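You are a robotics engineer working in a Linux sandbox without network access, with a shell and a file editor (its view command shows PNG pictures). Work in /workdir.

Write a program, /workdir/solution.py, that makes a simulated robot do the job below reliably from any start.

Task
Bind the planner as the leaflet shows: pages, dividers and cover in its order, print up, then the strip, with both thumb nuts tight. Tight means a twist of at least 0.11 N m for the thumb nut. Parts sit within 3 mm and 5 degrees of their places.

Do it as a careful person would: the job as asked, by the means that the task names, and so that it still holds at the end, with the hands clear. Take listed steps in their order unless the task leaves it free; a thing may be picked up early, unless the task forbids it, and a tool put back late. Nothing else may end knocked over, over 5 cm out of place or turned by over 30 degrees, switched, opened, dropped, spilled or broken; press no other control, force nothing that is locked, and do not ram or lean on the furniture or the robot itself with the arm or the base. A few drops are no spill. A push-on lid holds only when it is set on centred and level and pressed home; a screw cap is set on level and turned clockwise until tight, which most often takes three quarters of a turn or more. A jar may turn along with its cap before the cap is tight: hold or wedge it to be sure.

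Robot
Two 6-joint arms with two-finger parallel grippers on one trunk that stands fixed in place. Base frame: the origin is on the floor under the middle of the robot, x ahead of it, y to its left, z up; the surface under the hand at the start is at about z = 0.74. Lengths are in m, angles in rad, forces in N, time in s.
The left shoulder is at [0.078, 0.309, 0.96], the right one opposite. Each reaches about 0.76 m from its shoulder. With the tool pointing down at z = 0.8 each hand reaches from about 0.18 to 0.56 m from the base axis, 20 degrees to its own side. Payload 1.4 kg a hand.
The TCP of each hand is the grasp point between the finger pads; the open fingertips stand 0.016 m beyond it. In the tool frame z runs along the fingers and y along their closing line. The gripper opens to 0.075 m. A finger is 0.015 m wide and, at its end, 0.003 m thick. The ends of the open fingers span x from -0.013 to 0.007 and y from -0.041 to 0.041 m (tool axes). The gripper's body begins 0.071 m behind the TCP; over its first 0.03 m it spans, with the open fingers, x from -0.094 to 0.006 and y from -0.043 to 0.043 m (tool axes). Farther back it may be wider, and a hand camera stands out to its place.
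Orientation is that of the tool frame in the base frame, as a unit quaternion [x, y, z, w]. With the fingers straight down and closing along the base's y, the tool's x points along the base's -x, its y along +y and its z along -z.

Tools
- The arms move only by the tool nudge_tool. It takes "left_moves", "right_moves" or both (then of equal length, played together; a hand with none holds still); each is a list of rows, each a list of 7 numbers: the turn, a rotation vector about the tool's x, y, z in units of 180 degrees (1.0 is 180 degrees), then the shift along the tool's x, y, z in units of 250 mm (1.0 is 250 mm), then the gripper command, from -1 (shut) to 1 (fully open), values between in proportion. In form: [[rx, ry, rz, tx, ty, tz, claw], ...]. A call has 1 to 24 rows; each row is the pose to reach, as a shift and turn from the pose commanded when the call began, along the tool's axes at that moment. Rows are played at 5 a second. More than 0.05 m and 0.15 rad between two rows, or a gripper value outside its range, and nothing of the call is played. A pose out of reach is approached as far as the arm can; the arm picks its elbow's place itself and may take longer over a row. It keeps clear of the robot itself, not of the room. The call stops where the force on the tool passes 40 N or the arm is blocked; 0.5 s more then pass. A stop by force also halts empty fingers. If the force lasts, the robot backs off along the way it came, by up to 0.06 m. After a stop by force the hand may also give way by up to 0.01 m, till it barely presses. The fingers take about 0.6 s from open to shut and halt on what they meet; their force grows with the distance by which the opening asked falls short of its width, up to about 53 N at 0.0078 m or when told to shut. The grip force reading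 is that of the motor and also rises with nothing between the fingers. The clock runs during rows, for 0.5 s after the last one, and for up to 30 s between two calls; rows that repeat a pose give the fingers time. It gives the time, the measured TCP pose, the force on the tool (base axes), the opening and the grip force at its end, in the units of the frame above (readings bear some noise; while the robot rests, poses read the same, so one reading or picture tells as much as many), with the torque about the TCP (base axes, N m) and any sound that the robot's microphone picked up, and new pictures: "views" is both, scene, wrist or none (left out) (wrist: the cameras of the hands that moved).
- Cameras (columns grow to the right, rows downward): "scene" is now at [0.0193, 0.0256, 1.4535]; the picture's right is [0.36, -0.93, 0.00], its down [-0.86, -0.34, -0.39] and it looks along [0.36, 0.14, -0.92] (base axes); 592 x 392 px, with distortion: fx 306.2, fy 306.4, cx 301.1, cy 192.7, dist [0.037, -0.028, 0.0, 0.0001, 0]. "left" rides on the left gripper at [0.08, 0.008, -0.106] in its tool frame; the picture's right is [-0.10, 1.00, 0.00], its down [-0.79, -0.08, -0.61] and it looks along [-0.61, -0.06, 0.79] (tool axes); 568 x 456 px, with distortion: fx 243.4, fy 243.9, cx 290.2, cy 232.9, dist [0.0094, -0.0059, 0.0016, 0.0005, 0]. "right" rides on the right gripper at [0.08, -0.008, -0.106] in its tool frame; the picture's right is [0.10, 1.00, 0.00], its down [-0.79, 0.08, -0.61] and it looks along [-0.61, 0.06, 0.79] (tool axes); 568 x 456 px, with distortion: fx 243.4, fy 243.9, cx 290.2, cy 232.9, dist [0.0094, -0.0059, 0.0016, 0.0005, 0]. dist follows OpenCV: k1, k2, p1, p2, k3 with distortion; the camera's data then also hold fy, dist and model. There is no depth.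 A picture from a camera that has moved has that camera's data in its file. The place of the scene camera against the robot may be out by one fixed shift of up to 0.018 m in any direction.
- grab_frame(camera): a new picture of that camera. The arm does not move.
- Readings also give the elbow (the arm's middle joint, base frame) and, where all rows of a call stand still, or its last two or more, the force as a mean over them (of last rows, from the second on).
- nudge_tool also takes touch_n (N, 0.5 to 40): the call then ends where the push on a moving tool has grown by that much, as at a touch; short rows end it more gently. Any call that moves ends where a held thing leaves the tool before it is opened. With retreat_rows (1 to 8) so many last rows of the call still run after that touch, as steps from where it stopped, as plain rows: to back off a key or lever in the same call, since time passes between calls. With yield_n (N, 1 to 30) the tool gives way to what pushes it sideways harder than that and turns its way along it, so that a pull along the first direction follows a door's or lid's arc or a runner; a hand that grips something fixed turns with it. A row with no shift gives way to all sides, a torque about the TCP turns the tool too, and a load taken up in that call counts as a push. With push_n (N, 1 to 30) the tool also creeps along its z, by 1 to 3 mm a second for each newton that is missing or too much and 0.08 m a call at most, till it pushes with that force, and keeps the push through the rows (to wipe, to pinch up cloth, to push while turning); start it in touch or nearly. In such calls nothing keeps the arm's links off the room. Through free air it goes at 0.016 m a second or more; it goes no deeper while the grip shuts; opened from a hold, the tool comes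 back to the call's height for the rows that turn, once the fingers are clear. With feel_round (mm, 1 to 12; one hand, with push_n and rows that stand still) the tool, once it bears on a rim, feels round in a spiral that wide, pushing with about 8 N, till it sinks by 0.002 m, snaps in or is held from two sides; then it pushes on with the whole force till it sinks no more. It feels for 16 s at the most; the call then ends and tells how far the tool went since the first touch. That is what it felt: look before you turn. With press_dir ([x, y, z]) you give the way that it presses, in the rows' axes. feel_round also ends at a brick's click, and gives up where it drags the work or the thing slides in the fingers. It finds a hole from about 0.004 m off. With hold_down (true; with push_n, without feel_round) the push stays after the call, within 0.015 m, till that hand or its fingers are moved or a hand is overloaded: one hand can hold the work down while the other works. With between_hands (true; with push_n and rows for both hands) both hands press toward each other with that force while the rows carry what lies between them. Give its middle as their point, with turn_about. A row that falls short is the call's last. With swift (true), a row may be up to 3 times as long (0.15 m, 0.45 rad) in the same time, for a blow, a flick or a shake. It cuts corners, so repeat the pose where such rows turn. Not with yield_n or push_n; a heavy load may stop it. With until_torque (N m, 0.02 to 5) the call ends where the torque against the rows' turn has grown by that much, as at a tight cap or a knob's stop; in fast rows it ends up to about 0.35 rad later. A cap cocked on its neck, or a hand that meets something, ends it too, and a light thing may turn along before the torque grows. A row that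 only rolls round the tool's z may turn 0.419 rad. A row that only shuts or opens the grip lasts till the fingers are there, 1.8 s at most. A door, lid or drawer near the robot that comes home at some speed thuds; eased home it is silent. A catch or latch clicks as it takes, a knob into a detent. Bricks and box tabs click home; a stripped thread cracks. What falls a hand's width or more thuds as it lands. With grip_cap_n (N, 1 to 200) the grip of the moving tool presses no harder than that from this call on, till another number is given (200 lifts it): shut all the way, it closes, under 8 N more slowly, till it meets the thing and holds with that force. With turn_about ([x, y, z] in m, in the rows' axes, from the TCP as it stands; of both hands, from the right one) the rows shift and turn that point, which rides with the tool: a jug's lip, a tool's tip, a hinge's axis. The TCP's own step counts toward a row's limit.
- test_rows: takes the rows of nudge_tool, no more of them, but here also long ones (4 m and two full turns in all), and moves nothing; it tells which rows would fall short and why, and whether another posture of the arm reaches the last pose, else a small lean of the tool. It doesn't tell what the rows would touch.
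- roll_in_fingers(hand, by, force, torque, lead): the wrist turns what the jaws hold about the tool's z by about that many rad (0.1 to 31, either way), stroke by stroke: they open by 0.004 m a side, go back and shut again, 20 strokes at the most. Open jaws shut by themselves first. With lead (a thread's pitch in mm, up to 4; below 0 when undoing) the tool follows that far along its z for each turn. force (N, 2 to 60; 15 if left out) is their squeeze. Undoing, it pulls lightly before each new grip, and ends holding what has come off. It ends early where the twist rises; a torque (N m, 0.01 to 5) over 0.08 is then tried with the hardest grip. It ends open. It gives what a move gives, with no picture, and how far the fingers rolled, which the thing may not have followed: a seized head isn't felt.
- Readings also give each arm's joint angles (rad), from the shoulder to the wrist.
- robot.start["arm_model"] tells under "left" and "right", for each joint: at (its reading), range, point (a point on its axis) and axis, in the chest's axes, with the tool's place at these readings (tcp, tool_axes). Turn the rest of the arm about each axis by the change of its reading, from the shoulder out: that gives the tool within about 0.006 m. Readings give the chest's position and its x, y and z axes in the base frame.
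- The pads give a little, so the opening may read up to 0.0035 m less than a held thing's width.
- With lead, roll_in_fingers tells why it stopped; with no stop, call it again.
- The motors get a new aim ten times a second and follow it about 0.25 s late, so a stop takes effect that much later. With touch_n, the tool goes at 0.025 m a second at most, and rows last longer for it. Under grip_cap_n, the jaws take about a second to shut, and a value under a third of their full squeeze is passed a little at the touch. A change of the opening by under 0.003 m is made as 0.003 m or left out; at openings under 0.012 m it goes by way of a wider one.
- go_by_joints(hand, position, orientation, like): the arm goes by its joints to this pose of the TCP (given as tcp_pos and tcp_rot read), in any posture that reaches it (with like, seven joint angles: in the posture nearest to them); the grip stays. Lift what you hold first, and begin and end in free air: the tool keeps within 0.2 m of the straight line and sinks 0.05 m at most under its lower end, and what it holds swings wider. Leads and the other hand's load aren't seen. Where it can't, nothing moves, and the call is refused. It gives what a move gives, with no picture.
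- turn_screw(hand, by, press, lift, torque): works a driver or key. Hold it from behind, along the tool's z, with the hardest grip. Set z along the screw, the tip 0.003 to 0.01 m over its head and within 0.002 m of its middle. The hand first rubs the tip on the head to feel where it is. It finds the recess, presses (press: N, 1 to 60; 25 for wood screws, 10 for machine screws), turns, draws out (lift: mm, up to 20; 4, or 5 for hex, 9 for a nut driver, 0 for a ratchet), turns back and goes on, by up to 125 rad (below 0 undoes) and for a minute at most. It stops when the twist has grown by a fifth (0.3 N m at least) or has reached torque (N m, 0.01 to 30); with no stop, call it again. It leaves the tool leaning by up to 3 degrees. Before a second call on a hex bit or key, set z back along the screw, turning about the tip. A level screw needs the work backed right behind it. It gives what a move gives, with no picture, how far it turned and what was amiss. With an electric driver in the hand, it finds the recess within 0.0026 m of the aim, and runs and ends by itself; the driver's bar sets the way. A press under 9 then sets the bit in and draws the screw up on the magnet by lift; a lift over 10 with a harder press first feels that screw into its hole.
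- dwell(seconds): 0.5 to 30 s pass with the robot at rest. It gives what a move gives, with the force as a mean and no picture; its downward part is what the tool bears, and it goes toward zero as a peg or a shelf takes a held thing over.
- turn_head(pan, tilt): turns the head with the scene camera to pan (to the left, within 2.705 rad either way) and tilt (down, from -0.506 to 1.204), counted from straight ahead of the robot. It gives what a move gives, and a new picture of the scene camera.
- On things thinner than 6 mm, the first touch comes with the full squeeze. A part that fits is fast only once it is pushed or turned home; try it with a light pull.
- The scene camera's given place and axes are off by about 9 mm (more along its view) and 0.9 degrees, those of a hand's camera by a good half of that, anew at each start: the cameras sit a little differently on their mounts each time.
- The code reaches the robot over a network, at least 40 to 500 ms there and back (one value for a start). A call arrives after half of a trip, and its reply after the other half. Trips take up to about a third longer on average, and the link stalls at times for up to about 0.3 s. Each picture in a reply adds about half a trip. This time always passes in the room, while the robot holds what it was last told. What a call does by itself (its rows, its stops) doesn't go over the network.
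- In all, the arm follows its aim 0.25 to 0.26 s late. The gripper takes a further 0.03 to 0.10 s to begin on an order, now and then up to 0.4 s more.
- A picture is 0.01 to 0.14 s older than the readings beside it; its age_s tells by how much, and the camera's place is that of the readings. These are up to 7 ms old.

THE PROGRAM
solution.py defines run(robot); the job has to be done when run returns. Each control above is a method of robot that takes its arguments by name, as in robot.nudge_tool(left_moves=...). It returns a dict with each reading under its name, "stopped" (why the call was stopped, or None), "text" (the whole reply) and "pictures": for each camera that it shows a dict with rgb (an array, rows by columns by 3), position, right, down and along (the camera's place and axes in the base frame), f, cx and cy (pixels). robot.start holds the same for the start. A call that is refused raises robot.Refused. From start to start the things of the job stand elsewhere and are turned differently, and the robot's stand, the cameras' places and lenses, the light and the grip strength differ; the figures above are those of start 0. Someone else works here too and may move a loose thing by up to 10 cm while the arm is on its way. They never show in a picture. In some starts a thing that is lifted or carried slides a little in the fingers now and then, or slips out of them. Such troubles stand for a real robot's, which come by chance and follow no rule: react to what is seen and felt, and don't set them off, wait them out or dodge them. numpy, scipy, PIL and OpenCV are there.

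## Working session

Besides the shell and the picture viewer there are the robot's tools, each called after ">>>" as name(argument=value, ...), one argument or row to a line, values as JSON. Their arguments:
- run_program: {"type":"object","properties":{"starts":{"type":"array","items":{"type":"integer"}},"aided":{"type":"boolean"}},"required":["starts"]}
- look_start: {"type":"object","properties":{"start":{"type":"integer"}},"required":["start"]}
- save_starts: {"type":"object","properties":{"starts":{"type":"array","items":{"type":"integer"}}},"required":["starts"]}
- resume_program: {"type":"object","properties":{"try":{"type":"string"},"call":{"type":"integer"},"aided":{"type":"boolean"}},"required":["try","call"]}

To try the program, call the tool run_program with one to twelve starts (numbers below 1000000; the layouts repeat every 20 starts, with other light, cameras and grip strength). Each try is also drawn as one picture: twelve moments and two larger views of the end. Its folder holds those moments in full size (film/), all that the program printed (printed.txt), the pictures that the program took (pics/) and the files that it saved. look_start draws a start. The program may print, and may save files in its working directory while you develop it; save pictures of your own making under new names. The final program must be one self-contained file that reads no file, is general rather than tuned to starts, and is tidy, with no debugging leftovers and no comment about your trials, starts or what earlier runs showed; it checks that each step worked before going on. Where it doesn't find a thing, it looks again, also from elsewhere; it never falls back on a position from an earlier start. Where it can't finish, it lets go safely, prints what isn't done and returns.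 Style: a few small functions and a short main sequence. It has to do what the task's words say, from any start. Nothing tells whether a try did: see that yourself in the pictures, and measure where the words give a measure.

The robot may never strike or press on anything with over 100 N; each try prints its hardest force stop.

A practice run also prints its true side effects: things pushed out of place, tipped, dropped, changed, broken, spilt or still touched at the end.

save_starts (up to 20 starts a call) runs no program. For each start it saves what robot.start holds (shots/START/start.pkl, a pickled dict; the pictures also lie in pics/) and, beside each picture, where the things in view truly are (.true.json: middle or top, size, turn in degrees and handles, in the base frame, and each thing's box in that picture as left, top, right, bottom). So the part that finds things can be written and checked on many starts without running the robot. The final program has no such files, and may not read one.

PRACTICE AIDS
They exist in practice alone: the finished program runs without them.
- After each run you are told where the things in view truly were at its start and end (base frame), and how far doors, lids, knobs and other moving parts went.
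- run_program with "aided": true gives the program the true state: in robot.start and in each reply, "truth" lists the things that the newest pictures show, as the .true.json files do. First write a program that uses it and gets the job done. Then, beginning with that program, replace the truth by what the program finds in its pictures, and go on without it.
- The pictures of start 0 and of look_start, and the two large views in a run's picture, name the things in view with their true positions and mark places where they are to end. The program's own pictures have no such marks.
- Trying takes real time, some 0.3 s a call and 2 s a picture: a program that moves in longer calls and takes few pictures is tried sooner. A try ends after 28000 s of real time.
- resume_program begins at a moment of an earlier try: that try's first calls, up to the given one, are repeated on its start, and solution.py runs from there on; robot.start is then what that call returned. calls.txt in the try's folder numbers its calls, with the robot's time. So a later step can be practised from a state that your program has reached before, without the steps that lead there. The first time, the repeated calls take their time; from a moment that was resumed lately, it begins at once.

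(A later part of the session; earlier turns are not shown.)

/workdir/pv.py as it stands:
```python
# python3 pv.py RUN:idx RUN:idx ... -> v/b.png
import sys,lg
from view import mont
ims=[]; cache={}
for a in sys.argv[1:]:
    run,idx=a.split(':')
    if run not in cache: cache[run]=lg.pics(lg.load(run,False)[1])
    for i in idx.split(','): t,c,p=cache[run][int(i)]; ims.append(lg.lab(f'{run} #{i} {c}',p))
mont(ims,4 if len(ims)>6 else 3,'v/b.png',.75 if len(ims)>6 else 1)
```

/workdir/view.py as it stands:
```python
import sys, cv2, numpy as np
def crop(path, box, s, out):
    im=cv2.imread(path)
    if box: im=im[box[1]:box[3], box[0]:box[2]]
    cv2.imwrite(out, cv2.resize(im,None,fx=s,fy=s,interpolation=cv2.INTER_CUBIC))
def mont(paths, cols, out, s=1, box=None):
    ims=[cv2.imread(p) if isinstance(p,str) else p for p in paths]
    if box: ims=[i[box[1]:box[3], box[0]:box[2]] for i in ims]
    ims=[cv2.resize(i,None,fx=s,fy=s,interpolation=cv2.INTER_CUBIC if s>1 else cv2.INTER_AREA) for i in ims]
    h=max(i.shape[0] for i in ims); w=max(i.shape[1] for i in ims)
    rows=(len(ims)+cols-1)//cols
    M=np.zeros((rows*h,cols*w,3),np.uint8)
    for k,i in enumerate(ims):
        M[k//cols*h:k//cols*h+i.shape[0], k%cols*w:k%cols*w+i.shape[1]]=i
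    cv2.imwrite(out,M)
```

View /workdir/runs/043_start63/film.png

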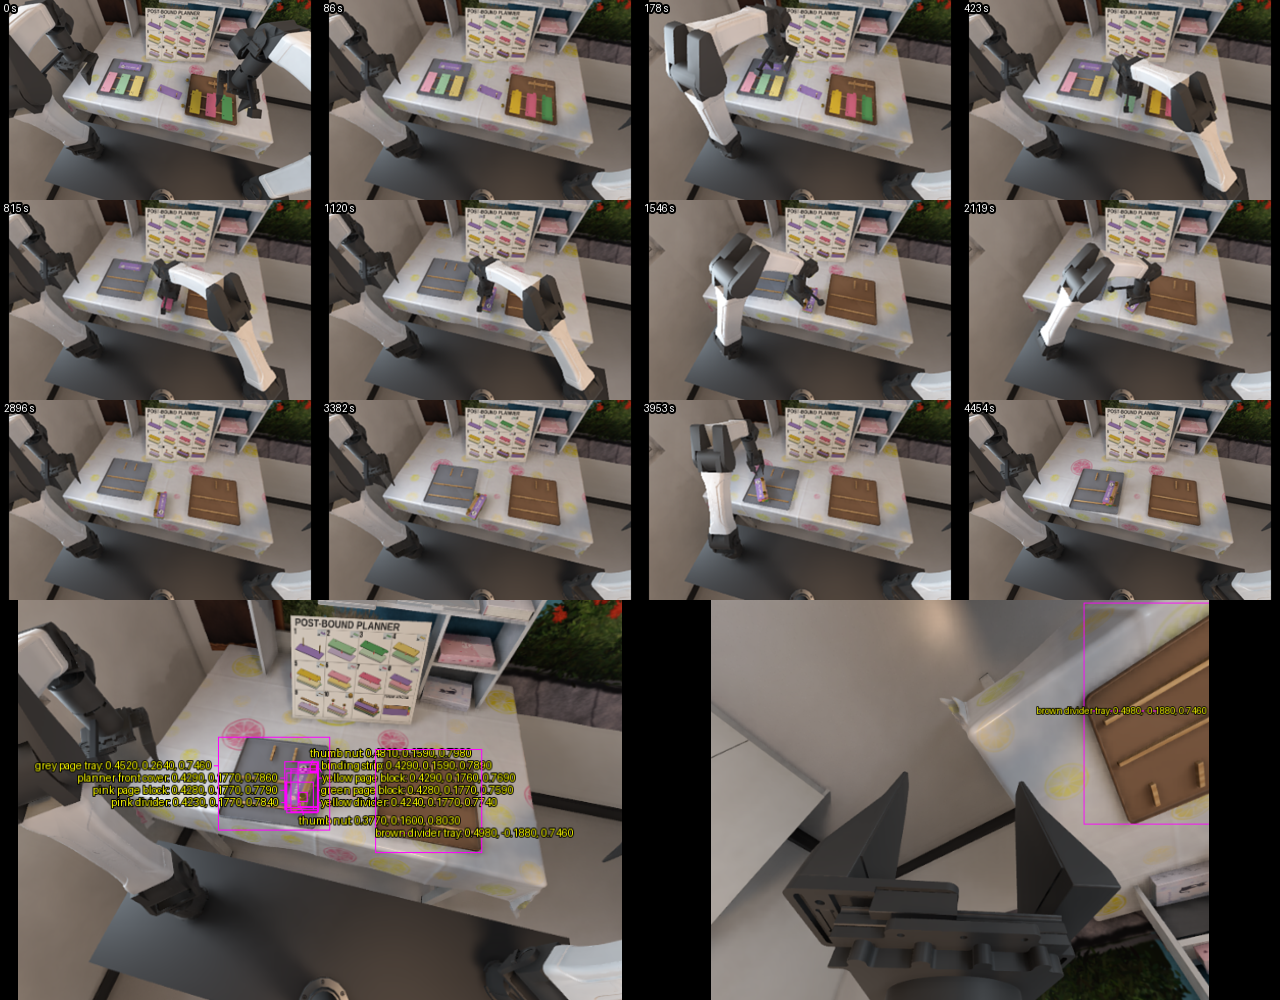

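```bash
cd /workdir && python3 tr.py 043_start63 0 2000 state trouble work inspect strip pull rake | cut -c1-170 | head -150
```

```text
69#30 inspect back cover left hint=(482 75 3.5 78d) found=(481 73 3.0 78d)
69#30 work pose=(419 68 3.0 0d) was=(481 73 3.0 78d)
85#34 inspect back cover right hint=(419 68 3.0 0d) found=(418 69 5.1 -0d)
85#34 state 
89#35 inspect green pages left hint=(463 367 13.6 3d) found=(463 369 19.3 3d)
119#46 state 
122#47 inspect green divider right hint=(444 -262 13.8 -0d) found=(442 -262 14.0 0d)
155#59 state 
159#60 inspect yellow pages left hint=(468 279 19.0 3d) found=(468 280 19.3 3d)
185#70 state 
188#71 inspect yellow divider right hint=(441 -84 15.0 -0d) found=(442 -85 15.1 -0d)
216#82 state 
220#83 inspect pink pages left hint=(460 457 20.2 3d) found=(459 457 20.1 3d)
255#96 state 
258#97 inspect pink divider right hint=(444 -174 13.9 -0d) found=(442 -173 14.4 0d)
291#109 state 
295#110 inspect front cover left hint=(613 375 12.1 -87d) found=(614 377 14.3 -87d)
295#110 rake way=(0, 0.52) ease=0.185
303#113 inspect front cover left hint=(613 377 14.0 -87d) found=(595 375 14.0 -87d)
303#113 rake way=(0, 0.52) ease=0.25
311#116 inspect front cover left hint=(593 376 14.5 -87d) found=(570 375 13.2 -88d)
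348#130 state 
351#131 inspect strip right hint=(597 -224 17.0 89d) found=(597 -223 17.4 90d)
365#135 inspect strip right hint=(444 -262 17.0 -0d) found=(446 -260 17.3 0d)
410#151 state 
414#152 inspect strip left hint=(417 88 43.6 -3d) found=(418 84 40.5 -3d) (461 81 40.9 -3d)
417#153 inspect thumb nut right hint=(403 -19 14.8 0d) found=(401 -15 16.6 -0d)
434#157 inspect thumb nut left hint=(419 158 13.5 0d) found=(417 159 15.6 -0d)
469#170 pull stayed=229 hung=43.3 count=362
472#170 state 
474#171 inspect strip left hint=(415 84 41.1 -3d) found=(415 80 40.3 -6d)
477#172 inspect thumb nut right hint=(593 -20 15.0 -0d) found=(594 -16 15.0 0d)
504#180 inspect thumb nut left hint=(419 158 13.5 0d) found=(419 156 14.9 0d)
545#195 pull stayed=244 hung=103 count=539
548#195 state 
550#196 inspect strip left hint=(413 80 40.4 -5d) found=(415 75 40.4 -4d)
552#197 inspect thumb nut left hint=(364 78 59.7 -4d) found=(363 79 59.9 -0d) (466 72 58.6 -0d)
552#197 state 
555#198 strip pose=(413 75 40.4 -4d) swing=0.0082 score=931
571#201 strip pose=(414 74 40.4 -4d) swing=0 score=922
584#203 strip pose=(416 73 40.4 -4d) swing=0 score=914
597#205 strip pose=(417 71 40.4 -3d) swing=-0.0175 score=922
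613#208 strip pose=(418 69 40.4 -4d) swing=0.0175 score=870
626#210 strip pose=(419 68 40.4 -3d) swing=-0.0175 score=877
639#212 strip pose=(421 66 40.4 -3d) swing=0 score=889
655#215 strip pose=(421 65 40.4 -3d) swing=0 score=886
668#217 strip pose=(423 64 40.4 -3d) swing=0 score=884
681#219 strip pose=(424 63 40.4 -3d) swing=0 score=872
694#221 strip pose=(416 41 40.4 -23d) swing=0.349 score=889
705#223 strip pose=(416 38 40.4 -25d) swing=0.0349 score=416
719#226 strip pose=(417 40 40.4 -23d) swing=-0.0349 score=420
730#228 strip pose=(418 41 40.4 -24d) swing=0.0175 score=384
741#230 strip pose=(419 41 40.4 -24d) swing=0 score=405
752#232 strip pose=(420 41 40.4 -24d) swing=0 score=384
766#235 strip pose=(422 42 40.4 -24d) swing=0 score=451
777#237 strip pose=(421 43 40.4 -23d) swing=-0.0175 score=458
788#239 strip pose=(418 45 40.4 -22d) swing=-0.0175 score=490
799#241 strip pose=(417 43 40.4 -22d) swing=0 score=470
810#243 strip pose=(412 44 40.4 -22d) swing=0 score=500
821#245 strip pose=(409 38 40.4 -26d) swing=0.0698 score=522
832#247 strip pose=(407 40 40.4 -25d) swing=-0.0175 score=498
843#249 strip pose=(405 39 40.4 -26d) swing=0.0175 score=502
854#251 strip pose=(404 38 40.4 -26d) swing=0 score=511
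865#253 strip pose=(402 38 40.4 -26d) swing=0 score=509
876#255 strip pose=(401 40 40.4 -25d) swing=-0.0175 score=457
887#257 strip pose=(399 40 40.4 -24d) swing=-0.0175 score=462
898#259 strip pose=(396 39 40.4 -26d) swing=0.0349 score=507
909#261 strip pose=(393 40 40.4 -26d) swing=0 score=492
920#263 strip pose=(389 33 40.4 -34d) swing=0.14 score=632
920#263 state 
922#264 inspect strip left hint=(389 33 40.4 -34d) found=(377 41 38.4 -33d) (422 12 41.3 -33d)
924#265 inspect thumb nut left hint=(421 13 57.0 -33d) found=(436 4 58.2 0d)
926#266 inspect thumb nut left hint=(421 13 57.0 -33d) found=(435 3 58.2 0d)
928#267 inspect thumb nut left hint=(421 13 57.0 -33d) found=(435 4 58.4 0d) (348 60 57.6 0d)
930#268 inspect thumb nut left hint=(466 75 59.0 -5d) found=
950#277 inspect thumb nut left hint=(377 41 38.4 -33d) found=(438 2 52.2 -0d)
952#278 inspect thumb nut left hint=(438 2 52.2 -0d) found=(439 2 51.4 -0d)
966#282 inspect thumb nut left hint=(419 98 13.5 0d) found=(440 88 17.2 0d)
970#284 inspect strip left hint=(377 41 38.4 -33d) found=(369 101 37.0 -4d)
972#285 inspect strip left hint=(369 101 37.0 -4d) found=(368 102 39.5 -5d)
972#285 work pose=(368 102 39.5 -5d) was=(368 102 39.5 -5d)
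972#285 trouble could not make out the strip
974#286 inspect strip left hint=(368 102 39.5 -5d) found=(368 102 39.6 -5d) (413 98 40.1 -5d)
976#287 inspect thumb nut left hint=(440 88 17.2 0d) found=(422 97 52.7 -0d)
990#291 inspect thumb nut left hint=(419 158 13.5 0d) found=(442 144 16.1 -0d)
997#294 trouble could not make out the thumb nut
1001#295 inspect strip left hint=(353 132 42.7 18d) found=(372 136 39.5 18d)
1003#296 inspect thumb nut left hint=(442 144 16.1 -0d) found=(424 153 51.0 -0d)
1018#300 inspect thumb nut left hint=(419 38 13.5 0d) found=(436 26 16.5 0d)
1022#302 inspect strip left hint=(372 136 39.5 18d) found=(374 65 40.9 -32d)
1024#303 inspect strip left hint=(374 65 40.9 -32d) found=(374 64 39.3 -32d) (337 87 38.7 -32d)
1024#303 work pose=(374 64 39.3 -32d) was=(374 64 39.3 -32d)
1024#303 trouble could not make out the strip
1026#304 inspect strip left hint=(374 64 39.3 -32d) found=(377 63 38.6 -32d) (340 86 39.1 -32d)
1028#305 inspect thumb nut left hint=(436 26 16.5 0d) found=(421 36 53.7 0d)
1042#309 inspect thumb nut left hint=(419 128 13.5 0d) found=(439 120 16.8 0d)
1046#311 inspect strip left hint=(377 63 38.6 -32d) found=
1066#320 inspect strip left hint=(360 121 38.5 4d) found=(367 122 39.9 4d) (408 125 41.3 4d)
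1066#320 work pose=(367 122 39.9 4d) was=(367 122 39.9 4d)
1066#320 trouble could not make out the strip
1068#321 inspect strip left hint=(367 122 39.9 4d) found=(367 122 39.9 4d)
1070#322 inspect thumb nut left hint=(439 120 16.8 0d) found=(421 126 51.9 -0d)
1085#326 inspect thumb nut left hint=(463 367 17.5 3d) found=
1105#335 inspect thumb nut left hint=(449 279 16.2 0d) found=(491 395 15.8 -0d)
1107#336 inspect thumb nut left hint=(491 395 15.8 -0d) found=
1109#337 inspect thumb nut left hint=(496 390 17.4 0d) found=
1111#338 inspect thumb nut left hint=(520 353 16.8 -0d) found=
1113#339 inspect thumb nut left hint=(491 355 16.7 0d) found=
1115#340 inspect thumb nut left hint=(367 122 39.9 4d) found=
1135#349 inspect thumb nut left hint=(444 285 16.4 -0d) found=
1137#350 inspect thumb nut left hint=(430 352 15.8 0d) found=(489 390 15.5 0d) (418 277 15.7 0d)
1139#351 inspect thumb nut left hint=(489 390 15.5 0d) found=
1141#352 inspect thumb nut left hint=(485 399 16.5 0d) found=
1143#353 inspect thumb nut left hint=(417 293 15.7 -0d) found=
1145#354 inspect thumb nut left hint=(367 122 39.9 4d) found=
1165#363 inspect thumb nut left hint=(461 256 16.4 0d) found=
1167#364 inspect thumb nut left hint=(447 278 16.3 0d) found=(414 259 16.1 -0d)
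1169#365 inspect thumb nut left hint=(414 259 16.1 -0d) found=(421 264 16.4 0d)
1173#367 inspect strip left hint=(367 122 39.9 4d) found=
1193#376 inspect strip left hint=(433 327 55.4 57d) found=(425 305 50.4 57d)
1193#376 work pose=(425 305 50.4 57d) was=(425 305 50.4 57d)
1193#376 trouble could not make out the strip
1195#377 inspect strip left hint=(425 305 50.4 57d) found=(439 319 40.0 57d)
1197#378 inspect thumb nut left hint=(421 264 16.4 0d) found=(476 375 51.5 -0d)
1199#379 inspect thumb nut left hint=(476 375 51.5 -0d) found=(474 368 48.6 0d)
1216#384 inspect thumb nut left hint=(419 128 13.5 0d) found=
1236#393 inspect thumb nut left hint=(327 139 15.9 -0d) found=
1238#394 inspect thumb nut left hint=(446 110 17.0 -0d) found=
1240#395 inspect thumb nut left hint=(444 169 16.4 -0d) found=(420 110 16.0 -0d)
1242#396 inspect thumb nut left hint=(420 110 16.0 -0d) found=(427 124 16.5 -0d)
1246#398 inspect strip left hint=(439 319 40.0 57d) found=
1266#407 inspect strip left hint=(357 140 32.1 -14d) found=(361 141 38.4 -13d)
1266#407 work pose=(361 141 38.4 -13d) was=(361 141 38.4 -13d)
1266#407 trouble could not make out the strip
1268#408 inspect strip left hint=(361 141 38.4 -13d) found=(360 142 38.5 -13d) (322 151 38.5 -13d)
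1270#409 inspect thumb nut left hint=(427 124 16.5 -0d) found=(414 129 50.9 0d)
1285#413 inspect thumb nut left hint=(463 367 17.5 3d) found=(537 325 16.4 -0d)
1287#414 inspect thumb nut left hint=(537 325 16.4 -0d) found=
1307#423 inspect thumb nut left hint=(556 232 15.8 0d) found=
1309#424 inspect thumb nut left hint=(428 227 15.7 -0d) found=
1311#425 inspect thumb nut left hint=(420 292 16.4 -0d) found=
1313#426 inspect thumb nut left hint=(360 142 38.5 -13d) found=(437 241 16.5 -0d)
1315#427 inspect thumb nut left hint=(437 241 16.5 -0d) found=(421 220 15.9 -0d)
1319#429 inspect strip left hint=(360 142 38.5 -13d) found=(445 233 42.1 5d)
1321#430 inspect strip left hint=(445 233 42.1 5d) found=(459 230 38.8 2d) (498 233 47.7 2d)
1321#430 work pose=(459 230 38.8 2d) was=(459 230 38.8 2d)
1321#430 trouble could not make out the strip
1323#431 inspect strip left hint=(459 230 38.8 2d) found=(461 230 33.8 2d)
1325#432 inspect thumb nut left hint=(421 220 15.9 -0d) found=(534 235 51.0 0d)
1327#433 inspect thumb nut left hint=(534 235 51.0 0d) found=(526 234 50.2 -0d)
```

```bash
cd /workdir && python3 tr.py 043_start63 655 735 | cut -c1-190; python3 tr.py 043_start63 880 921 twist twisted strip| cut -c1-190; rm -f v/b.png; python3 pv.py 043_start63:152,171,196,219,220,221,264,267
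```

```text
655#215 sight thumb nut share=1 pose=(371 68 56.6 0d) was=(370 70 55.4 -0d)
655#215 strip pose=(421 65 40.4 -3d) swing=0 score=886
658#216 sight thumb nut share=1 pose=(371 68 55.4 -0d) was=(371 68 56.6 -0d)
658#216 around miss=-0.0 0.9 1.5
662#216 twisted torque=0.06 force=52
663#216 twist angle=3.4 turned=28.1 sunk=1.19 stopped= || 
668#217 sight thumb nut share=1 pose=(372 66 55.2 0d) was=(371 68 55.4 -0d)
668#217 strip pose=(423 64 40.4 -3d) swing=0 score=884
671#218 sight thumb nut share=1 pose=(373 67 53.8 -0d) was=(372 66 55.2 -0d)
671#218 around miss=-0.5 -0.1 1.7
675#218 twisted torque=0.04 force=52.2
676#218 twist angle=3.4 turned=31.5 sunk=1.5 stopped= || 
681#219 sight thumb nut share=0.984 pose=(373 66 53.9 0d) was=(373 67 53.8 -0d)
681#219 strip pose=(424 63 40.4 -3d) swing=0 score=872
684#220 sight thumb nut share=1 pose=(373 66 54.1 -0d) was=(373 66 53.9 -0d)
684#220 around miss=-0.6 0.4 -0.2
688#220 twisted torque=0.12 force=52.4
689#220 twist angle=3.4 turned=34.9 sunk=0.27 stopped= || 
694#221 sight thumb nut share=1 pose=(370 60 54.4 -0d) was=(373 66 54.1 -0d)
694#221 strip pose=(416 41 40.4 -23d) swing=0.349 score=889
697#222 sight thumb nut share=1 pose=(370 61 54.1 0d) was=(370 60 54.4 -0d)
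697#222 around miss=0.6 0.6 0.4
700#222 twisted torque=0.08 force=51.9
701#222 twist angle=1.29 turned=36.2 sunk=0.404 stopped= || 
705#223 sight thumb nut share=1 pose=(370 60 54.0 0d) was=(370 61 54.1 -0d)
705#223 strip pose=(416 38 40.4 -25d) swing=0.0349 score=416
708#224 sight thumb nut share=0.995 pose=(370 59 52.2 -0d) was=(370 60 54.0 -0d)
708#224 around miss=0.6 -0.3 3.7
711#225 sight thumb nut share=1 pose=(370 59 52.5 -0d) was=(370 59 52.2 -0d)
711#225 around miss=1.5 -0.7 0.9
715#225 twist angle=1 turned=36.9 sunk=-1.31 stopped=stopped in row 9 (left hand): the torque grew by the amount  || 
719#226 sight thumb nut share=1 pose=(371 59 52.4 0d) was=(370 59 52.5 -0d)
719#226 strip pose=(417 40 40.4 -23d) swing=-0.0349 score=420
722#227 sight thumb nut share=1 pose=(371 60 52.7 -0d) was=(371 59 52.4 -0d)
722#227 around miss=-0.0 -0.8 0.1
726#227 twist angle=1 turned=37.6 sunk=-0.218 stopped=stopped in row 9 (left hand): the torque grew by the amount  || 
730#228 sight thumb nut share=0.951 pose=(372 61 53.6 -0d) was=(371 60 52.7 -0d)
730#228 strip pose=(418 41 40.4 -24d) swing=0.0175 score=384
733#229 sight thumb nut share=0.984 pose=(372 61 53.0 -0d) was=(372 61 53.6 -0d)
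733#229 around miss=-1.0 0.3 0.6
883#256 twist angle=1 turned=43.9 sunk=0.0318 stopped=stopped in row 7 (left hand): the torque grew by the amount  || 
887#257 strip pose=(399 40 40.4 -24d) swing=-0.0175 score=462
894#258 twist angle=1 turned=44.4 sunk=1.74 stopped=stopped in row 8 (left hand): the torque grew by the amount  || 
898#259 strip pose=(396 39 40.4 -26d) swing=0.0349 score=507
905#260 twist angle=1 turned=44.7 sunk=-0.4 stopped=stopped in row 6 (left hand): the torque grew by the amount  || 
909#261 strip pose=(393 40 40.4 -26d) swing=0 score=492
916#262 twist angle=1 turned=45.2 sunk=1.14 stopped=stopped in row 9 (left hand): the torque grew by the amount  || 
920#263 strip pose=(389 33 40.4 -34d) swing=0.14 score=632
```

View /workdir/v/b.png

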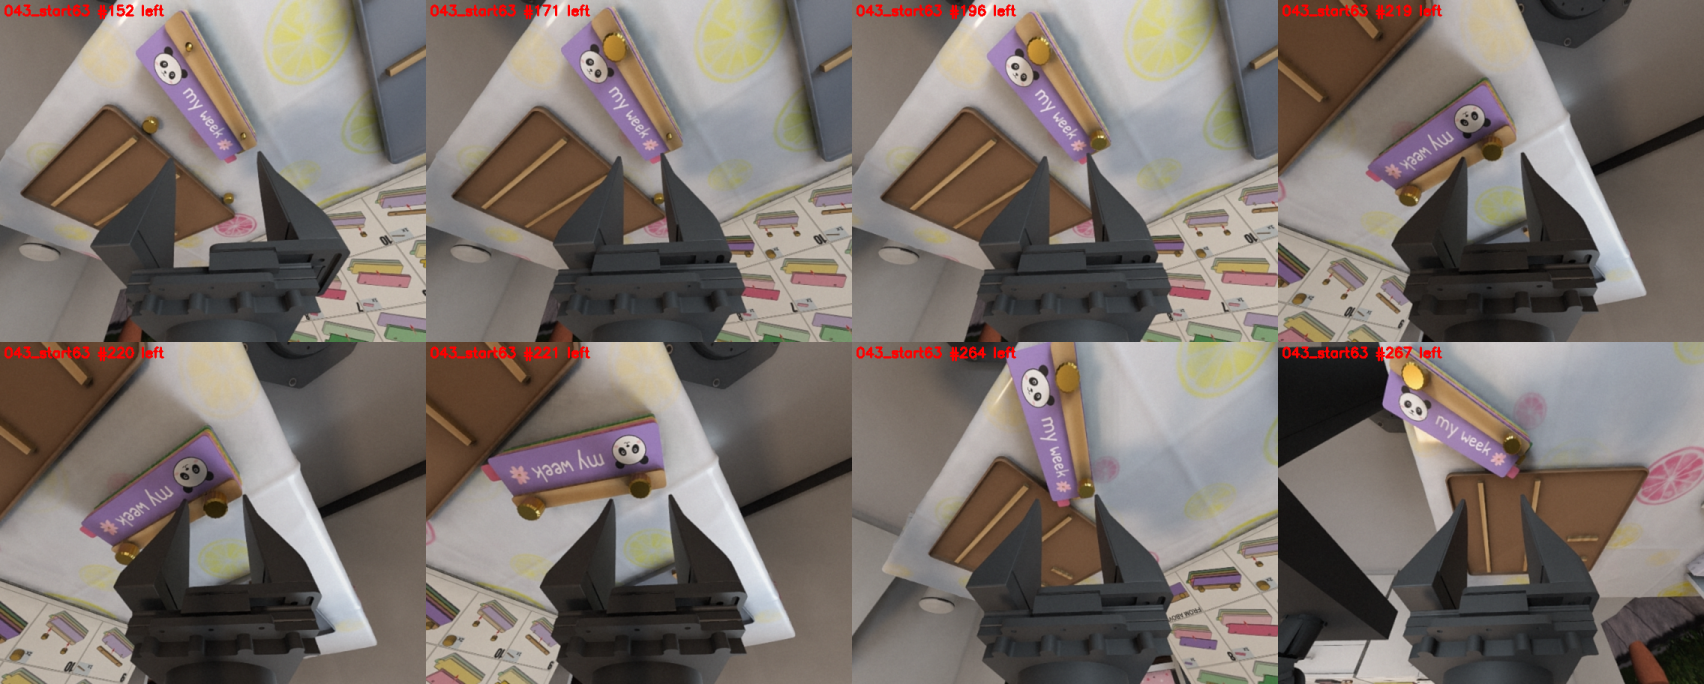

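```bash
cd /workdir && python3 tr.py 043_start64 350 620 | cut -c1-170 | head -130
```

```text
350#134 seat front cover share=0.906 miss=-0.7 0.9 0.8 -3.6 1.9 5.7
350#134 state 
354#135 inspect strip right hint=(608 -4 16.7 91d) found=(608 -4 17.2 90d)
356#136 sight strip share=0.979 pose=(606 -5 17.1 91d) was=(608 -4 17.2 90d)
358#137 sight strip share=0.951 pose=(606 -6 16.4 91d) was=(606 -5 17.1 91d)
360#138 sight strip share=0.951 pose=(605 -6 14.6 91d) was=(606 -6 16.4 91d)
360#138 grasp strip miss=-0.1 -0.3 -3.3 depth=0.006
362#139 sight strip share=0.951 pose=(605 -5 16.4 91d) was=(605 -6 14.6 91d)
362#139 grasp strip miss=-0.3 -1.2 -6.6 depth=0.006
364#139 gripped strip opening=0.0175
365 nudge_tool !! stopped in row 9 (right hand): the held thing left the tool; the commanded pose is now the measured one  t: 970.6 left_tcp_pos: [0.2723, 0.4795, 0.9681]
366#139 trouble lost hold of the strip
372#140 inspect strip left hint=(592 4 16.4 84d) found=(615 -32 19.6 87d)
375#141 inspect strip right hint=(615 -32 19.6 87d) found=(615 -16 16.5 -93d)
377#142 sight strip share=0.958 pose=(614 -17 16.6 -93d) was=(615 -16 16.5 -93d)
379#143 sight strip share=0.958 pose=(613 -17 15.7 -93d) was=(614 -17 16.6 -93d)
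381#144 sight strip share=0.951 pose=(612 -17 14.2 -93d) was=(613 -17 15.7 -93d)
381#144 grasp strip miss=-0.1 2.6 -0.9 depth=0.006
383#145 sight strip share=0.951 pose=(612 -16 14.0 -93d) was=(612 -17 14.2 -93d)
383#145 grasp strip miss=-0.5 2.7 -1.1 depth=0.006
385#146 sight strip share=0.965 pose=(612 -16 13.4 -93d) was=(612 -16 14.0 -93d)
385#146 grasp strip miss=-0.4 2.7 -1.0 depth=0.006
385#146 trouble could not get the fingers round the strip
389#147 inspect strip right hint=(612 -16 13.4 -93d) found=(614 -15 16.8 87d)
391#148 sight strip share=0.979 pose=(613 -16 16.5 87d) was=(614 -15 16.8 87d)
393#149 sight strip share=0.979 pose=(613 -15 16.4 87d) was=(613 -16 16.5 87d)
395#150 sight strip share=0.965 pose=(612 -15 14.4 87d) was=(613 -15 16.4 87d)
395#150 grasp strip miss=-0.4 -1.2 -1.4 depth=0.006
397#151 sight strip share=0.958 pose=(613 -13 13.8 88d) was=(612 -15 14.4 87d)
397#151 grasp strip miss=-0.7 -1.6 -1.1 depth=0.006
399#152 sight strip share=0.958 pose=(615 -10 13.8 88d) was=(613 -13 13.8 88d)
399#152 grasp strip miss=0.9 -5.1 -0.5 depth=0.006
402#153 sight strip share=0.972 pose=(617 -11 13.7 88d) was=(615 -10 13.8 88d)
402#153 grasp strip miss=2.3 0.2 -1.2 depth=0.006
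404#154 sight strip share=0.958 pose=(616 -11 13.6 88d) was=(617 -11 13.7 88d)
404#154 grasp strip miss=2.4 0.1 -1.2 depth=0.006
406#155 sight strip share=0.972 pose=(616 -10 13.4 88d) was=(616 -11 13.6 88d)
406#155 grasp strip miss=2.4 0.1 -1.2 depth=0.006
406#155 trouble could not get the fingers round the strip
410#156 inspect strip right hint=(616 -10 13.4 88d) found=(619 -9 16.8 88d)
412#157 sight strip share=0.986 pose=(618 -10 17.2 88d) was=(619 -9 16.8 88d)
414#158 sight strip share=0.993 pose=(617 -9 16.6 88d) was=(618 -10 17.2 88d)
416#159 sight strip share=0.979 pose=(617 -9 14.3 88d) was=(617 -9 16.6 88d)
416#159 grasp strip miss=-0.5 -0.4 -0.4 depth=0.006
418#160 sight strip share=0.993 pose=(618 -6 14.0 88d) was=(617 -9 14.3 88d)
418#160 grasp strip miss=-0.1 -1.1 0.1 depth=0.006
420#161 sight strip share=0.972 pose=(618 -5 14.1 89d) was=(618 -6 14.0 88d)
420#161 grasp strip miss=0.3 -2.3 0.2 depth=0.006
420#161 trouble could not get the fingers round the strip
424#162 inspect strip right hint=(618 -5 14.1 89d) found=(621 -6 17.1 88d)
426#163 sight strip share=0.986 pose=(620 -6 16.8 89d) was=(621 -6 17.1 88d)
428#164 sight strip share=0.979 pose=(619 -6 16.4 88d) was=(620 -6 16.8 89d)
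430#165 sight strip share=0.986 pose=(619 -6 14.8 88d) was=(619 -6 16.4 88d)
430#165 grasp strip miss=-0.5 -0.6 -0.1 depth=0.006
432#166 sight strip share=0.993 pose=(620 -3 13.9 89d) was=(619 -6 14.8 88d)
432#166 grasp strip miss=-0.4 -0.8 0.0 depth=0.006
434#167 sight strip share=0.979 pose=(621 -1 13.9 89d) was=(620 -3 13.9 89d)
434#167 grasp strip miss=-0.2 -2.6 0.4 depth=0.006
434#167 trouble could not get the fingers round the strip
438#168 inspect strip right hint=(621 -1 13.9 89d) found=(622 -1 17.7 89d)
440#169 sight strip share=0.986 pose=(622 -2 17.1 89d) was=(622 -1 17.7 89d)
442#170 sight strip share=0.993 pose=(622 -2 16.5 89d) was=(622 -2 17.1 89d)
444#171 sight strip share=0.958 pose=(621 -2 14.1 89d) was=(622 -2 16.5 89d)
444#171 grasp strip miss=-0.6 -1.7 -0.0 depth=0.006
446#172 sight strip share=0.972 pose=(621 0 13.8 89d) was=(621 -2 14.1 89d)
446#172 grasp strip miss=-1.0 -2.0 0.0 depth=0.006
448#173 sight strip share=0.979 pose=(621 3 13.6 90d) was=(621 0 13.8 89d)
448#173 grasp strip miss=-0.5 -2.3 0.2 depth=0.006
448#173 trouble could not get the fingers round the strip
454#174 inspect strip left hint=(621 3 13.6 90d) found=(627 -15 19.5 89d)
459#175 sight strip share=0.979 pose=(623 -1 17.6 89d) was=(627 -15 19.5 89d)
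461#176 sight strip share=0.986 pose=(623 1 16.6 89d) was=(623 -1 17.6 89d)
463#177 sight strip share=0.986 pose=(622 1 14.6 89d) was=(623 1 16.6 89d)
463#177 grasp strip miss=0.2 -1.2 -0.1 depth=0.006
465#178 sight strip share=0.972 pose=(623 3 14.1 90d) was=(622 1 14.6 89d)
465#178 grasp strip miss=0.5 -1.8 0.2 depth=0.006
467#179 sight strip share=0.958 pose=(626 6 13.6 90d) was=(623 3 14.1 90d)
467#179 grasp strip miss=1.5 -4.4 1.0 depth=0.006
467#179 trouble could not get the fingers round the strip
473#180 inspect strip left hint=(626 6 13.6 90d) found=(629 -9 19.3 91d)
477#181 sight strip share=0.972 pose=(627 5 17.2 90d) was=(629 -9 19.3 91d)
479#182 sight strip share=0.972 pose=(627 6 16.4 90d) was=(627 5 17.2 90d)
481#183 sight strip share=0.986 pose=(626 7 14.5 90d) was=(627 6 16.4 90d)
481#183 grasp strip miss=-0.4 -0.9 -0.0 depth=0.006
483#184 sight strip share=0.993 pose=(625 7 14.1 90d) was=(626 7 14.5 90d)
483#184 grasp strip miss=0.0 -0.9 -0.2 depth=0.006
485#185 sight strip share=0.979 pose=(626 8 13.8 90d) was=(625 7 14.1 90d)
485#185 grasp strip miss=-0.3 -0.9 0.0 depth=0.006
485#185 trouble could not get the fingers round the strip
491#186 inspect strip left hint=(626 8 13.8 90d) found=(631 -7 19.5 91d)
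496#187 sight strip share=0.979 pose=(628 7 17.7 90d) was=(631 -7 19.5 91d)
498#188 sight strip share=0.993 pose=(627 9 16.9 90d) was=(628 7 17.7 90d)
500#189 sight strip share=0.979 pose=(627 9 14.6 91d) was=(627 9 16.9 90d)
500#189 grasp strip miss=-0.2 -0.3 -0.2 depth=0.006
502#190 sight strip share=0.986 pose=(630 14 13.9 91d) was=(627 9 14.6 91d)
502#190 grasp strip miss=-0.2 -0.5 0.5 depth=0.006
504#191 sight strip share=0.979 pose=(631 15 14.3 91d) was=(630 14 13.9 91d)
504#191 grasp strip miss=1.5 -4.6 0.4 depth=0.006
504#191 trouble could not get the fingers round the strip
510#192 inspect strip left hint=(631 15 14.3 91d) found=(634 -1 18.9 91d)
511#192 rake way=(-0.03, 0.72) ease=0.119
514#193 sight strip share=0.979 pose=(631 15 16.9 91d) was=(634 -1 18.9 91d)
516#194 sight strip share=0.986 pose=(631 16 17.4 91d) was=(631 15 16.9 91d)
520#195 inspect strip right hint=(631 16 17.4 91d) found=(608 14 17.1 92d)
522#196 sight strip share=0.986 pose=(607 14 17.0 92d) was=(608 14 17.1 92d)
524#197 sight strip share=0.972 pose=(607 14 16.5 92d) was=(607 14 17.0 92d)
526#198 sight strip share=0.972 pose=(607 14 16.7 92d) was=(607 14 16.5 92d)
526#198 grasp strip miss=0.5 -0.1 -5.9 depth=0.006
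528#198 gripped strip opening=0.0177
535#199 inspect strip right hint=(457 30 17.0 1d) found=(465 30 17.5 0d)
539#200 sight front cover share=0.971 pose=(418 265 34.7 1d) was=(417 265 35.1 0d)
542#201 sight front cover share=0.992 pose=(419 264 34.7 0d) was=(418 265 34.7 1d)
544#202 sight strip share=0.986 pose=(467 13 18.2 0d) was=(465 30 17.5 0d)
546#203 sight strip share=0.979 pose=(467 13 18.4 0d) was=(467 13 18.2 0d)
548#204 sight strip share=0.972 pose=(467 13 18.1 0d) was=(467 13 18.4 0d)
548#204 grasp strip miss=-3.6 1.6 -5.7 depth=0.006
550#204 gripped strip opening=0.0173
553#205 load strip share=0.967 slip=-0.3 -0.1 -0.5 -0.1 4.6 -0.3
553#205 planner share=0.931 moved=-0.7 -0.5 0.0 -0.0 -0.0 0.2
553#205 misses misses=-2.6 2.0 13.9 -2.6 2.5 11.8
556#206 load strip share=0.978 slip=0.1 -0.0 -0.1 -0.8 -0.7 0.7
556#206 planner share=0.944 moved=-0.0 -0.4 0.0 -0.0 0.0 0.5
556#206 misses misses=-1.4 0.1 2.1 -1.4 0.2 1.8
559#207 load strip share=0.967 slip=0.1 -0.0 -0.1 3.3 -0.7 0.1
559#207 planner share=0.945 moved=0.1 -0.1 0.0 -0.0 0.0 0.2
559#207 misses misses=-1.1 0.3 1.2 -1.2 0.4 0.8
562#208 load strip share=0.978 slip=-0.2 0.1 0.2 -1.9 1.9 -0.4
562#208 planner share=0.945 moved=-0.9 -0.1 -0.0 -0.0 -0.0 0.1
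562#208 misses misses=0.3 -0.3 2.7 0.3 0.0 2.3
564#209 load strip share=0.978 slip=0.0 -0.0 0.0 4.7 -2.6 0.5
```

```bash
cd /workdir && rm -f v/b.png; python3 pv.py 043_start64:135,141,144,159,161,179,191,198; python3 tr.py 043_start64 600 1600 state trouble work inspect pull sight grasp | grep -v "sight thumb nut share=\(1\|0.9\)" | cut -c1-150 | head -120
```

```text
601#222 inspect thumb nut left hint=(425 356 13.5 0d) found=(421 355 15.9 -0d)
603#223 sight strip share=0.991 pose=(418 282 38.1 0d) was=(418 282 39.7 0d)
606#224 sight strip share=0.955 pose=(419 282 39.2 0d) was=(418 282 38.1 0d)
612#227 grasp thumb nut miss=-2.1 -0.3 -14.5 depth=0.0175
614#228 grasp thumb nut miss=-1.9 -0.3 -14.7 depth=0.0175
633#234 pull stayed=209 hung=84.4 count=332
636#234 state 
638#235 inspect strip left hint=(418 282 39.1 0d) found=(414 283 38.1 -0d)
641#236 inspect thumb nut right hint=(536 -161 14.1 -0d) found=(534 -164 14.6 -0d)
647#239 grasp thumb nut miss=2.4 0.9 -9.1 depth=0.0105
655#240 inspect thumb nut right hint=(456 52 17.5 1d) found=(456 51 16.0 -0d)
659#241 sight strip share=0.987 pose=(414 282 39.6 -0d) was=(414 283 38.1 -0d)
662#242 sight strip share=1 pose=(414 282 39.9 -0d) was=(414 282 39.6 -0d)
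668#245 grasp thumb nut miss=-0.5 0.5 -15.0 depth=0.0175
670#246 grasp thumb nut miss=-0.5 0.4 -14.8 depth=0.0175
690#252 pull stayed=292 hung=75.8 count=556
693#252 state 
695#253 inspect strip left hint=(414 282 39.9 -0d) found=(395 284 37.8 2d) (448 285 37.7 2d)
697#254 inspect thumb nut left hint=(344 282 56.5 2d) found=(362 283 56.8 0d)
699#255 inspect thumb nut left hint=(344 282 56.5 2d) found=(362 284 57.3 -0d)
701#256 inspect thumb nut left hint=(344 282 56.5 2d) found=(361 283 57.9 0d) (465 285 56.5 0d)
703#257 inspect thumb nut left hint=(367 282 57.8 0d) found=(363 283 52.7 -0d) (471 284 50.8 -0d)
709#260 grasp thumb nut miss=-1.0 0.2 -9.1 depth=0.0105
716#261 inspect thumb nut left hint=(425 356 13.5 0d) found=(441 358 16.7 0d)
718#262 sight strip share=0.327 pose=(380 281 38.2 1d) was=(395 284 37.8 2d)
720#263 inspect strip left hint=(395 284 37.8 2d) found=
740#272 inspect strip left hint=(474 339 31.5 -21d) found=
742#273 inspect strip left hint=(440 286 36.3 -21d) found=(469 338 38.5 -21d)
744#274 inspect strip left hint=(469 338 38.5 -21d) found=(470 338 38.9 -21d)
744#274 work pose=(470 338 38.9 -21d) was=(470 338 38.9 -21d)
744#274 trouble could not make out the strip
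746#275 inspect strip left hint=(470 338 38.9 -21d) found=(470 338 38.8 -21d)
748#276 inspect thumb nut left hint=(441 358 16.7 0d) found=(422 356 54.3 0d)
754#279 grasp thumb nut miss=1.2 -0.2 -11.3 depth=0.0105
762#280 inspect thumb nut left hint=(425 236 13.5 0d) found=(437 230 16.6 -0d)
764#281 sight strip share=0.372 pose=(451 319 38.5 -77d) was=(470 338 38.8 -21d)
766#282 inspect strip left hint=(470 338 38.8 -21d) found=(469 256 39.9 23d)
768#283 inspect strip left hint=(469 256 39.9 23d) found=(468 256 39.9 22d)
768#283 work pose=(468 256 39.9 22d) was=(468 256 39.9 22d)
768#283 trouble could not make out the strip
770#284 inspect strip left hint=(468 256 39.9 22d) found=(469 256 39.9 22d)
772#285 inspect thumb nut left hint=(437 230 16.6 -0d) found=(421 236 53.9 -0d)
778#288 grasp thumb nut miss=-1.1 0.2 -11.2 depth=0.0105
786#289 inspect thumb nut left hint=(425 326 13.5 0d) found=(440 325 17.7 -0d)
788#290 sight strip share=0.391 pose=(486 276 39.2 -48d) was=(469 256 39.9 22d)
790#291 inspect strip left hint=(469 256 39.9 22d) found=(496 310 29.1 -13d) (454 319 32.2 -14d)
792#292 inspect strip left hint=(496 310 29.1 -13d) found=(473 312 38.1 -14d)
792#292 work pose=(473 312 38.1 -14d) was=(473 312 38.1 -14d)
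792#292 trouble could not make out the strip
794#293 inspect strip left hint=(473 312 38.1 -14d) found=(473 312 35.7 -14d)
796#294 inspect thumb nut left hint=(440 325 17.7 -0d) found=(421 326 53.6 0d)
802#297 grasp thumb nut miss=0.7 -0.1 -9.1 depth=0.0105
810#298 inspect thumb nut left hint=(425 386 13.5 0d) found=(444 392 16.5 0d)
812#299 sight strip share=0.466 pose=(488 345 37.1 -32d) was=(473 312 35.7 -14d)
814#300 inspect strip left hint=(473 312 35.7 -14d) found=(475 358 29.3 -32d)
816#301 inspect strip left hint=(475 358 29.3 -32d) found=(468 357 39.4 -32d)
816#301 work pose=(468 357 39.4 -32d) was=(468 357 39.4 -32d)
816#301 trouble could not make out the strip
818#302 inspect strip left hint=(468 357 39.4 -32d) found=(467 357 38.0 -32d)
820#303 inspect thumb nut left hint=(444 392 16.5 0d) found=(424 386 53.8 -0d)
826#306 grasp thumb nut miss=-0.9 -0.2 -10.7 depth=0.0105
835#307 inspect thumb nut left hint=(425 236 13.5 0d) found=(438 233 18.7 0d)
837#308 sight strip share=0.228 pose=(466 358 37.3 -33d) was=(467 357 38.0 -32d)
839#309 inspect strip left hint=(467 357 38.0 -32d) found=
859#318 inspect strip left hint=(468 247 40.8 15d) found=(471 248 40.4 15d)
859#318 work pose=(471 248 40.4 15d) was=(471 248 40.4 15d)
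859#318 trouble could not make out the strip
861#319 inspect strip left hint=(471 248 40.4 15d) found=(472 248 40.6 14d)
863#320 inspect thumb nut left hint=(438 233 18.7 0d) found=(421 235 54.8 -0d)
869#323 grasp thumb nut miss=-0.6 -1.6 -8.1 depth=0.0105
871#324 grasp thumb nut miss=-1.3 0.1 -14.6 depth=0.0105
879#325 inspect thumb nut left hint=(425 326 13.5 0d) found=(439 324 16.3 -0d)
881#326 sight strip share=0.479 pose=(483 269 39.1 -47d) was=(472 248 40.6 14d)
883#327 inspect strip left hint=(472 248 40.6 14d) found=(506 303 34.0 -15d) (454 318 32.4 -15d)
885#328 inspect strip left hint=(506 303 34.0 -15d) found=(472 310 38.2 -16d)
885#328 work pose=(472 310 38.2 -16d) was=(472 310 38.2 -16d)
885#328 trouble could not make out the strip
887#329 inspect strip left hint=(472 310 38.2 -16d) found=(472 310 35.9 -15d)
889#330 inspect thumb nut left hint=(439 324 16.3 -0d) found=(420 325 53.8 0d)
895#333 grasp thumb nut miss=-0.4 0.4 -10.8 depth=0.0105
898 nudge_tool !! stopped in row 9 (left hand): the held thing left the tool; the commanded pose is now the measured one  t: 2375.6 left_tcp_pos: [0.4
899#333 trouble lost hold of the thumb nut
903#334 inspect strip left hint=(472 310 35.9 -15d) found=(472 311 36.1 -16d)
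905#335 inspect thumb nut left hint=(423 370 58.4 5d) found=
925#344 inspect thumb nut left hint=(472 311 36.1 -16d) found=(422 326 48.7 0d)
927#345 inspect thumb nut left hint=(422 326 48.7 0d) found=(421 326 51.9 -0d)
933#348 grasp thumb nut miss=-0.8 -1.0 -9.4 depth=0.0105
940#349 inspect thumb nut left hint=(425 386 13.5 0d) found=(422 392 15.8 -0d)
942#350 sight strip share=0.9 pose=(471 337 28.9 -28d) was=(472 311 36.1 -16d)
945#351 sight strip share=0.973 pose=(471 334 34.3 -28d) was=(471 337 28.9 -28d)
951#354 grasp thumb nut miss=-3.0 -0.0 22.2 depth=0.0175
953#355 grasp thumb nut miss=-2.8 -0.2 22.1 depth=0.0175
955#356 grasp thumb nut miss=-2.8 -0.4 22.2 depth=0.0175
955#356 trouble could not get the fingers round the thumb nut
959#357 inspect strip left hint=(471 334 34.3 -28d) found=(470 332 38.9 -28d) (433 352 37.4 -28d)
961#358 inspect thumb nut left hint=(423 392 11.6 -0d) found=(422 392 15.3 -0d)
967#361 sight thumb nut share=0.8 pose=(423 393 13.0 -0d) was=(423 392 15.3 -0d)
967#361 grasp thumb nut miss=0.7 -0.6 -7.6 depth=0.0105
969#362 sight thumb nut share=0.832 pose=(424 393 13.3 -0d) was=(423 393 13.0 -0d)
969#362 grasp thumb nut miss=-0.3 -0.1 -12.7 depth=0.0105
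978#363 inspect thumb nut left hint=(425 236 13.5 0d) found=(422 236 15.6 -0d)
980#364 sight strip share=0.878 pose=(470 333 36.9 -28d) was=(470 332 38.9 -28d)
983#365 sight strip share=0.918 pose=(471 333 36.3 -28d) was=(470 333 36.9 -28d)
990#368 grasp thumb nut miss=0.9 0.5 -15.0 depth=0.0175
992#369 grasp thumb nut miss=1.1 0.8 -14.4 depth=0.0175
1012#375 pull stayed=248 hung=410 count=630
1013#376 sight strip share=0.938 pose=(470 332 38.9 -28d) was=(471 333 36.3 -28d)
1032#382 pull stayed=107 hung=356 count=649
1033#383 sight strip share=0.912 pose=(469 333 39.6 -28d) was=(470 333 38.9 -28d)
1057#391 pull stayed=342 hung=84.7 count=591
1060#391 state 
1281#428 state 
1284#429 inspect strip left hint=(472 311 39.7 -46d) found=(473 309 38.8 -46d)
1286#430 inspect thumb nut left hint=(509 272 58.3 -46d) found=(510 271 58.1 0d)
1286#430 state 
1516#470 state 
```

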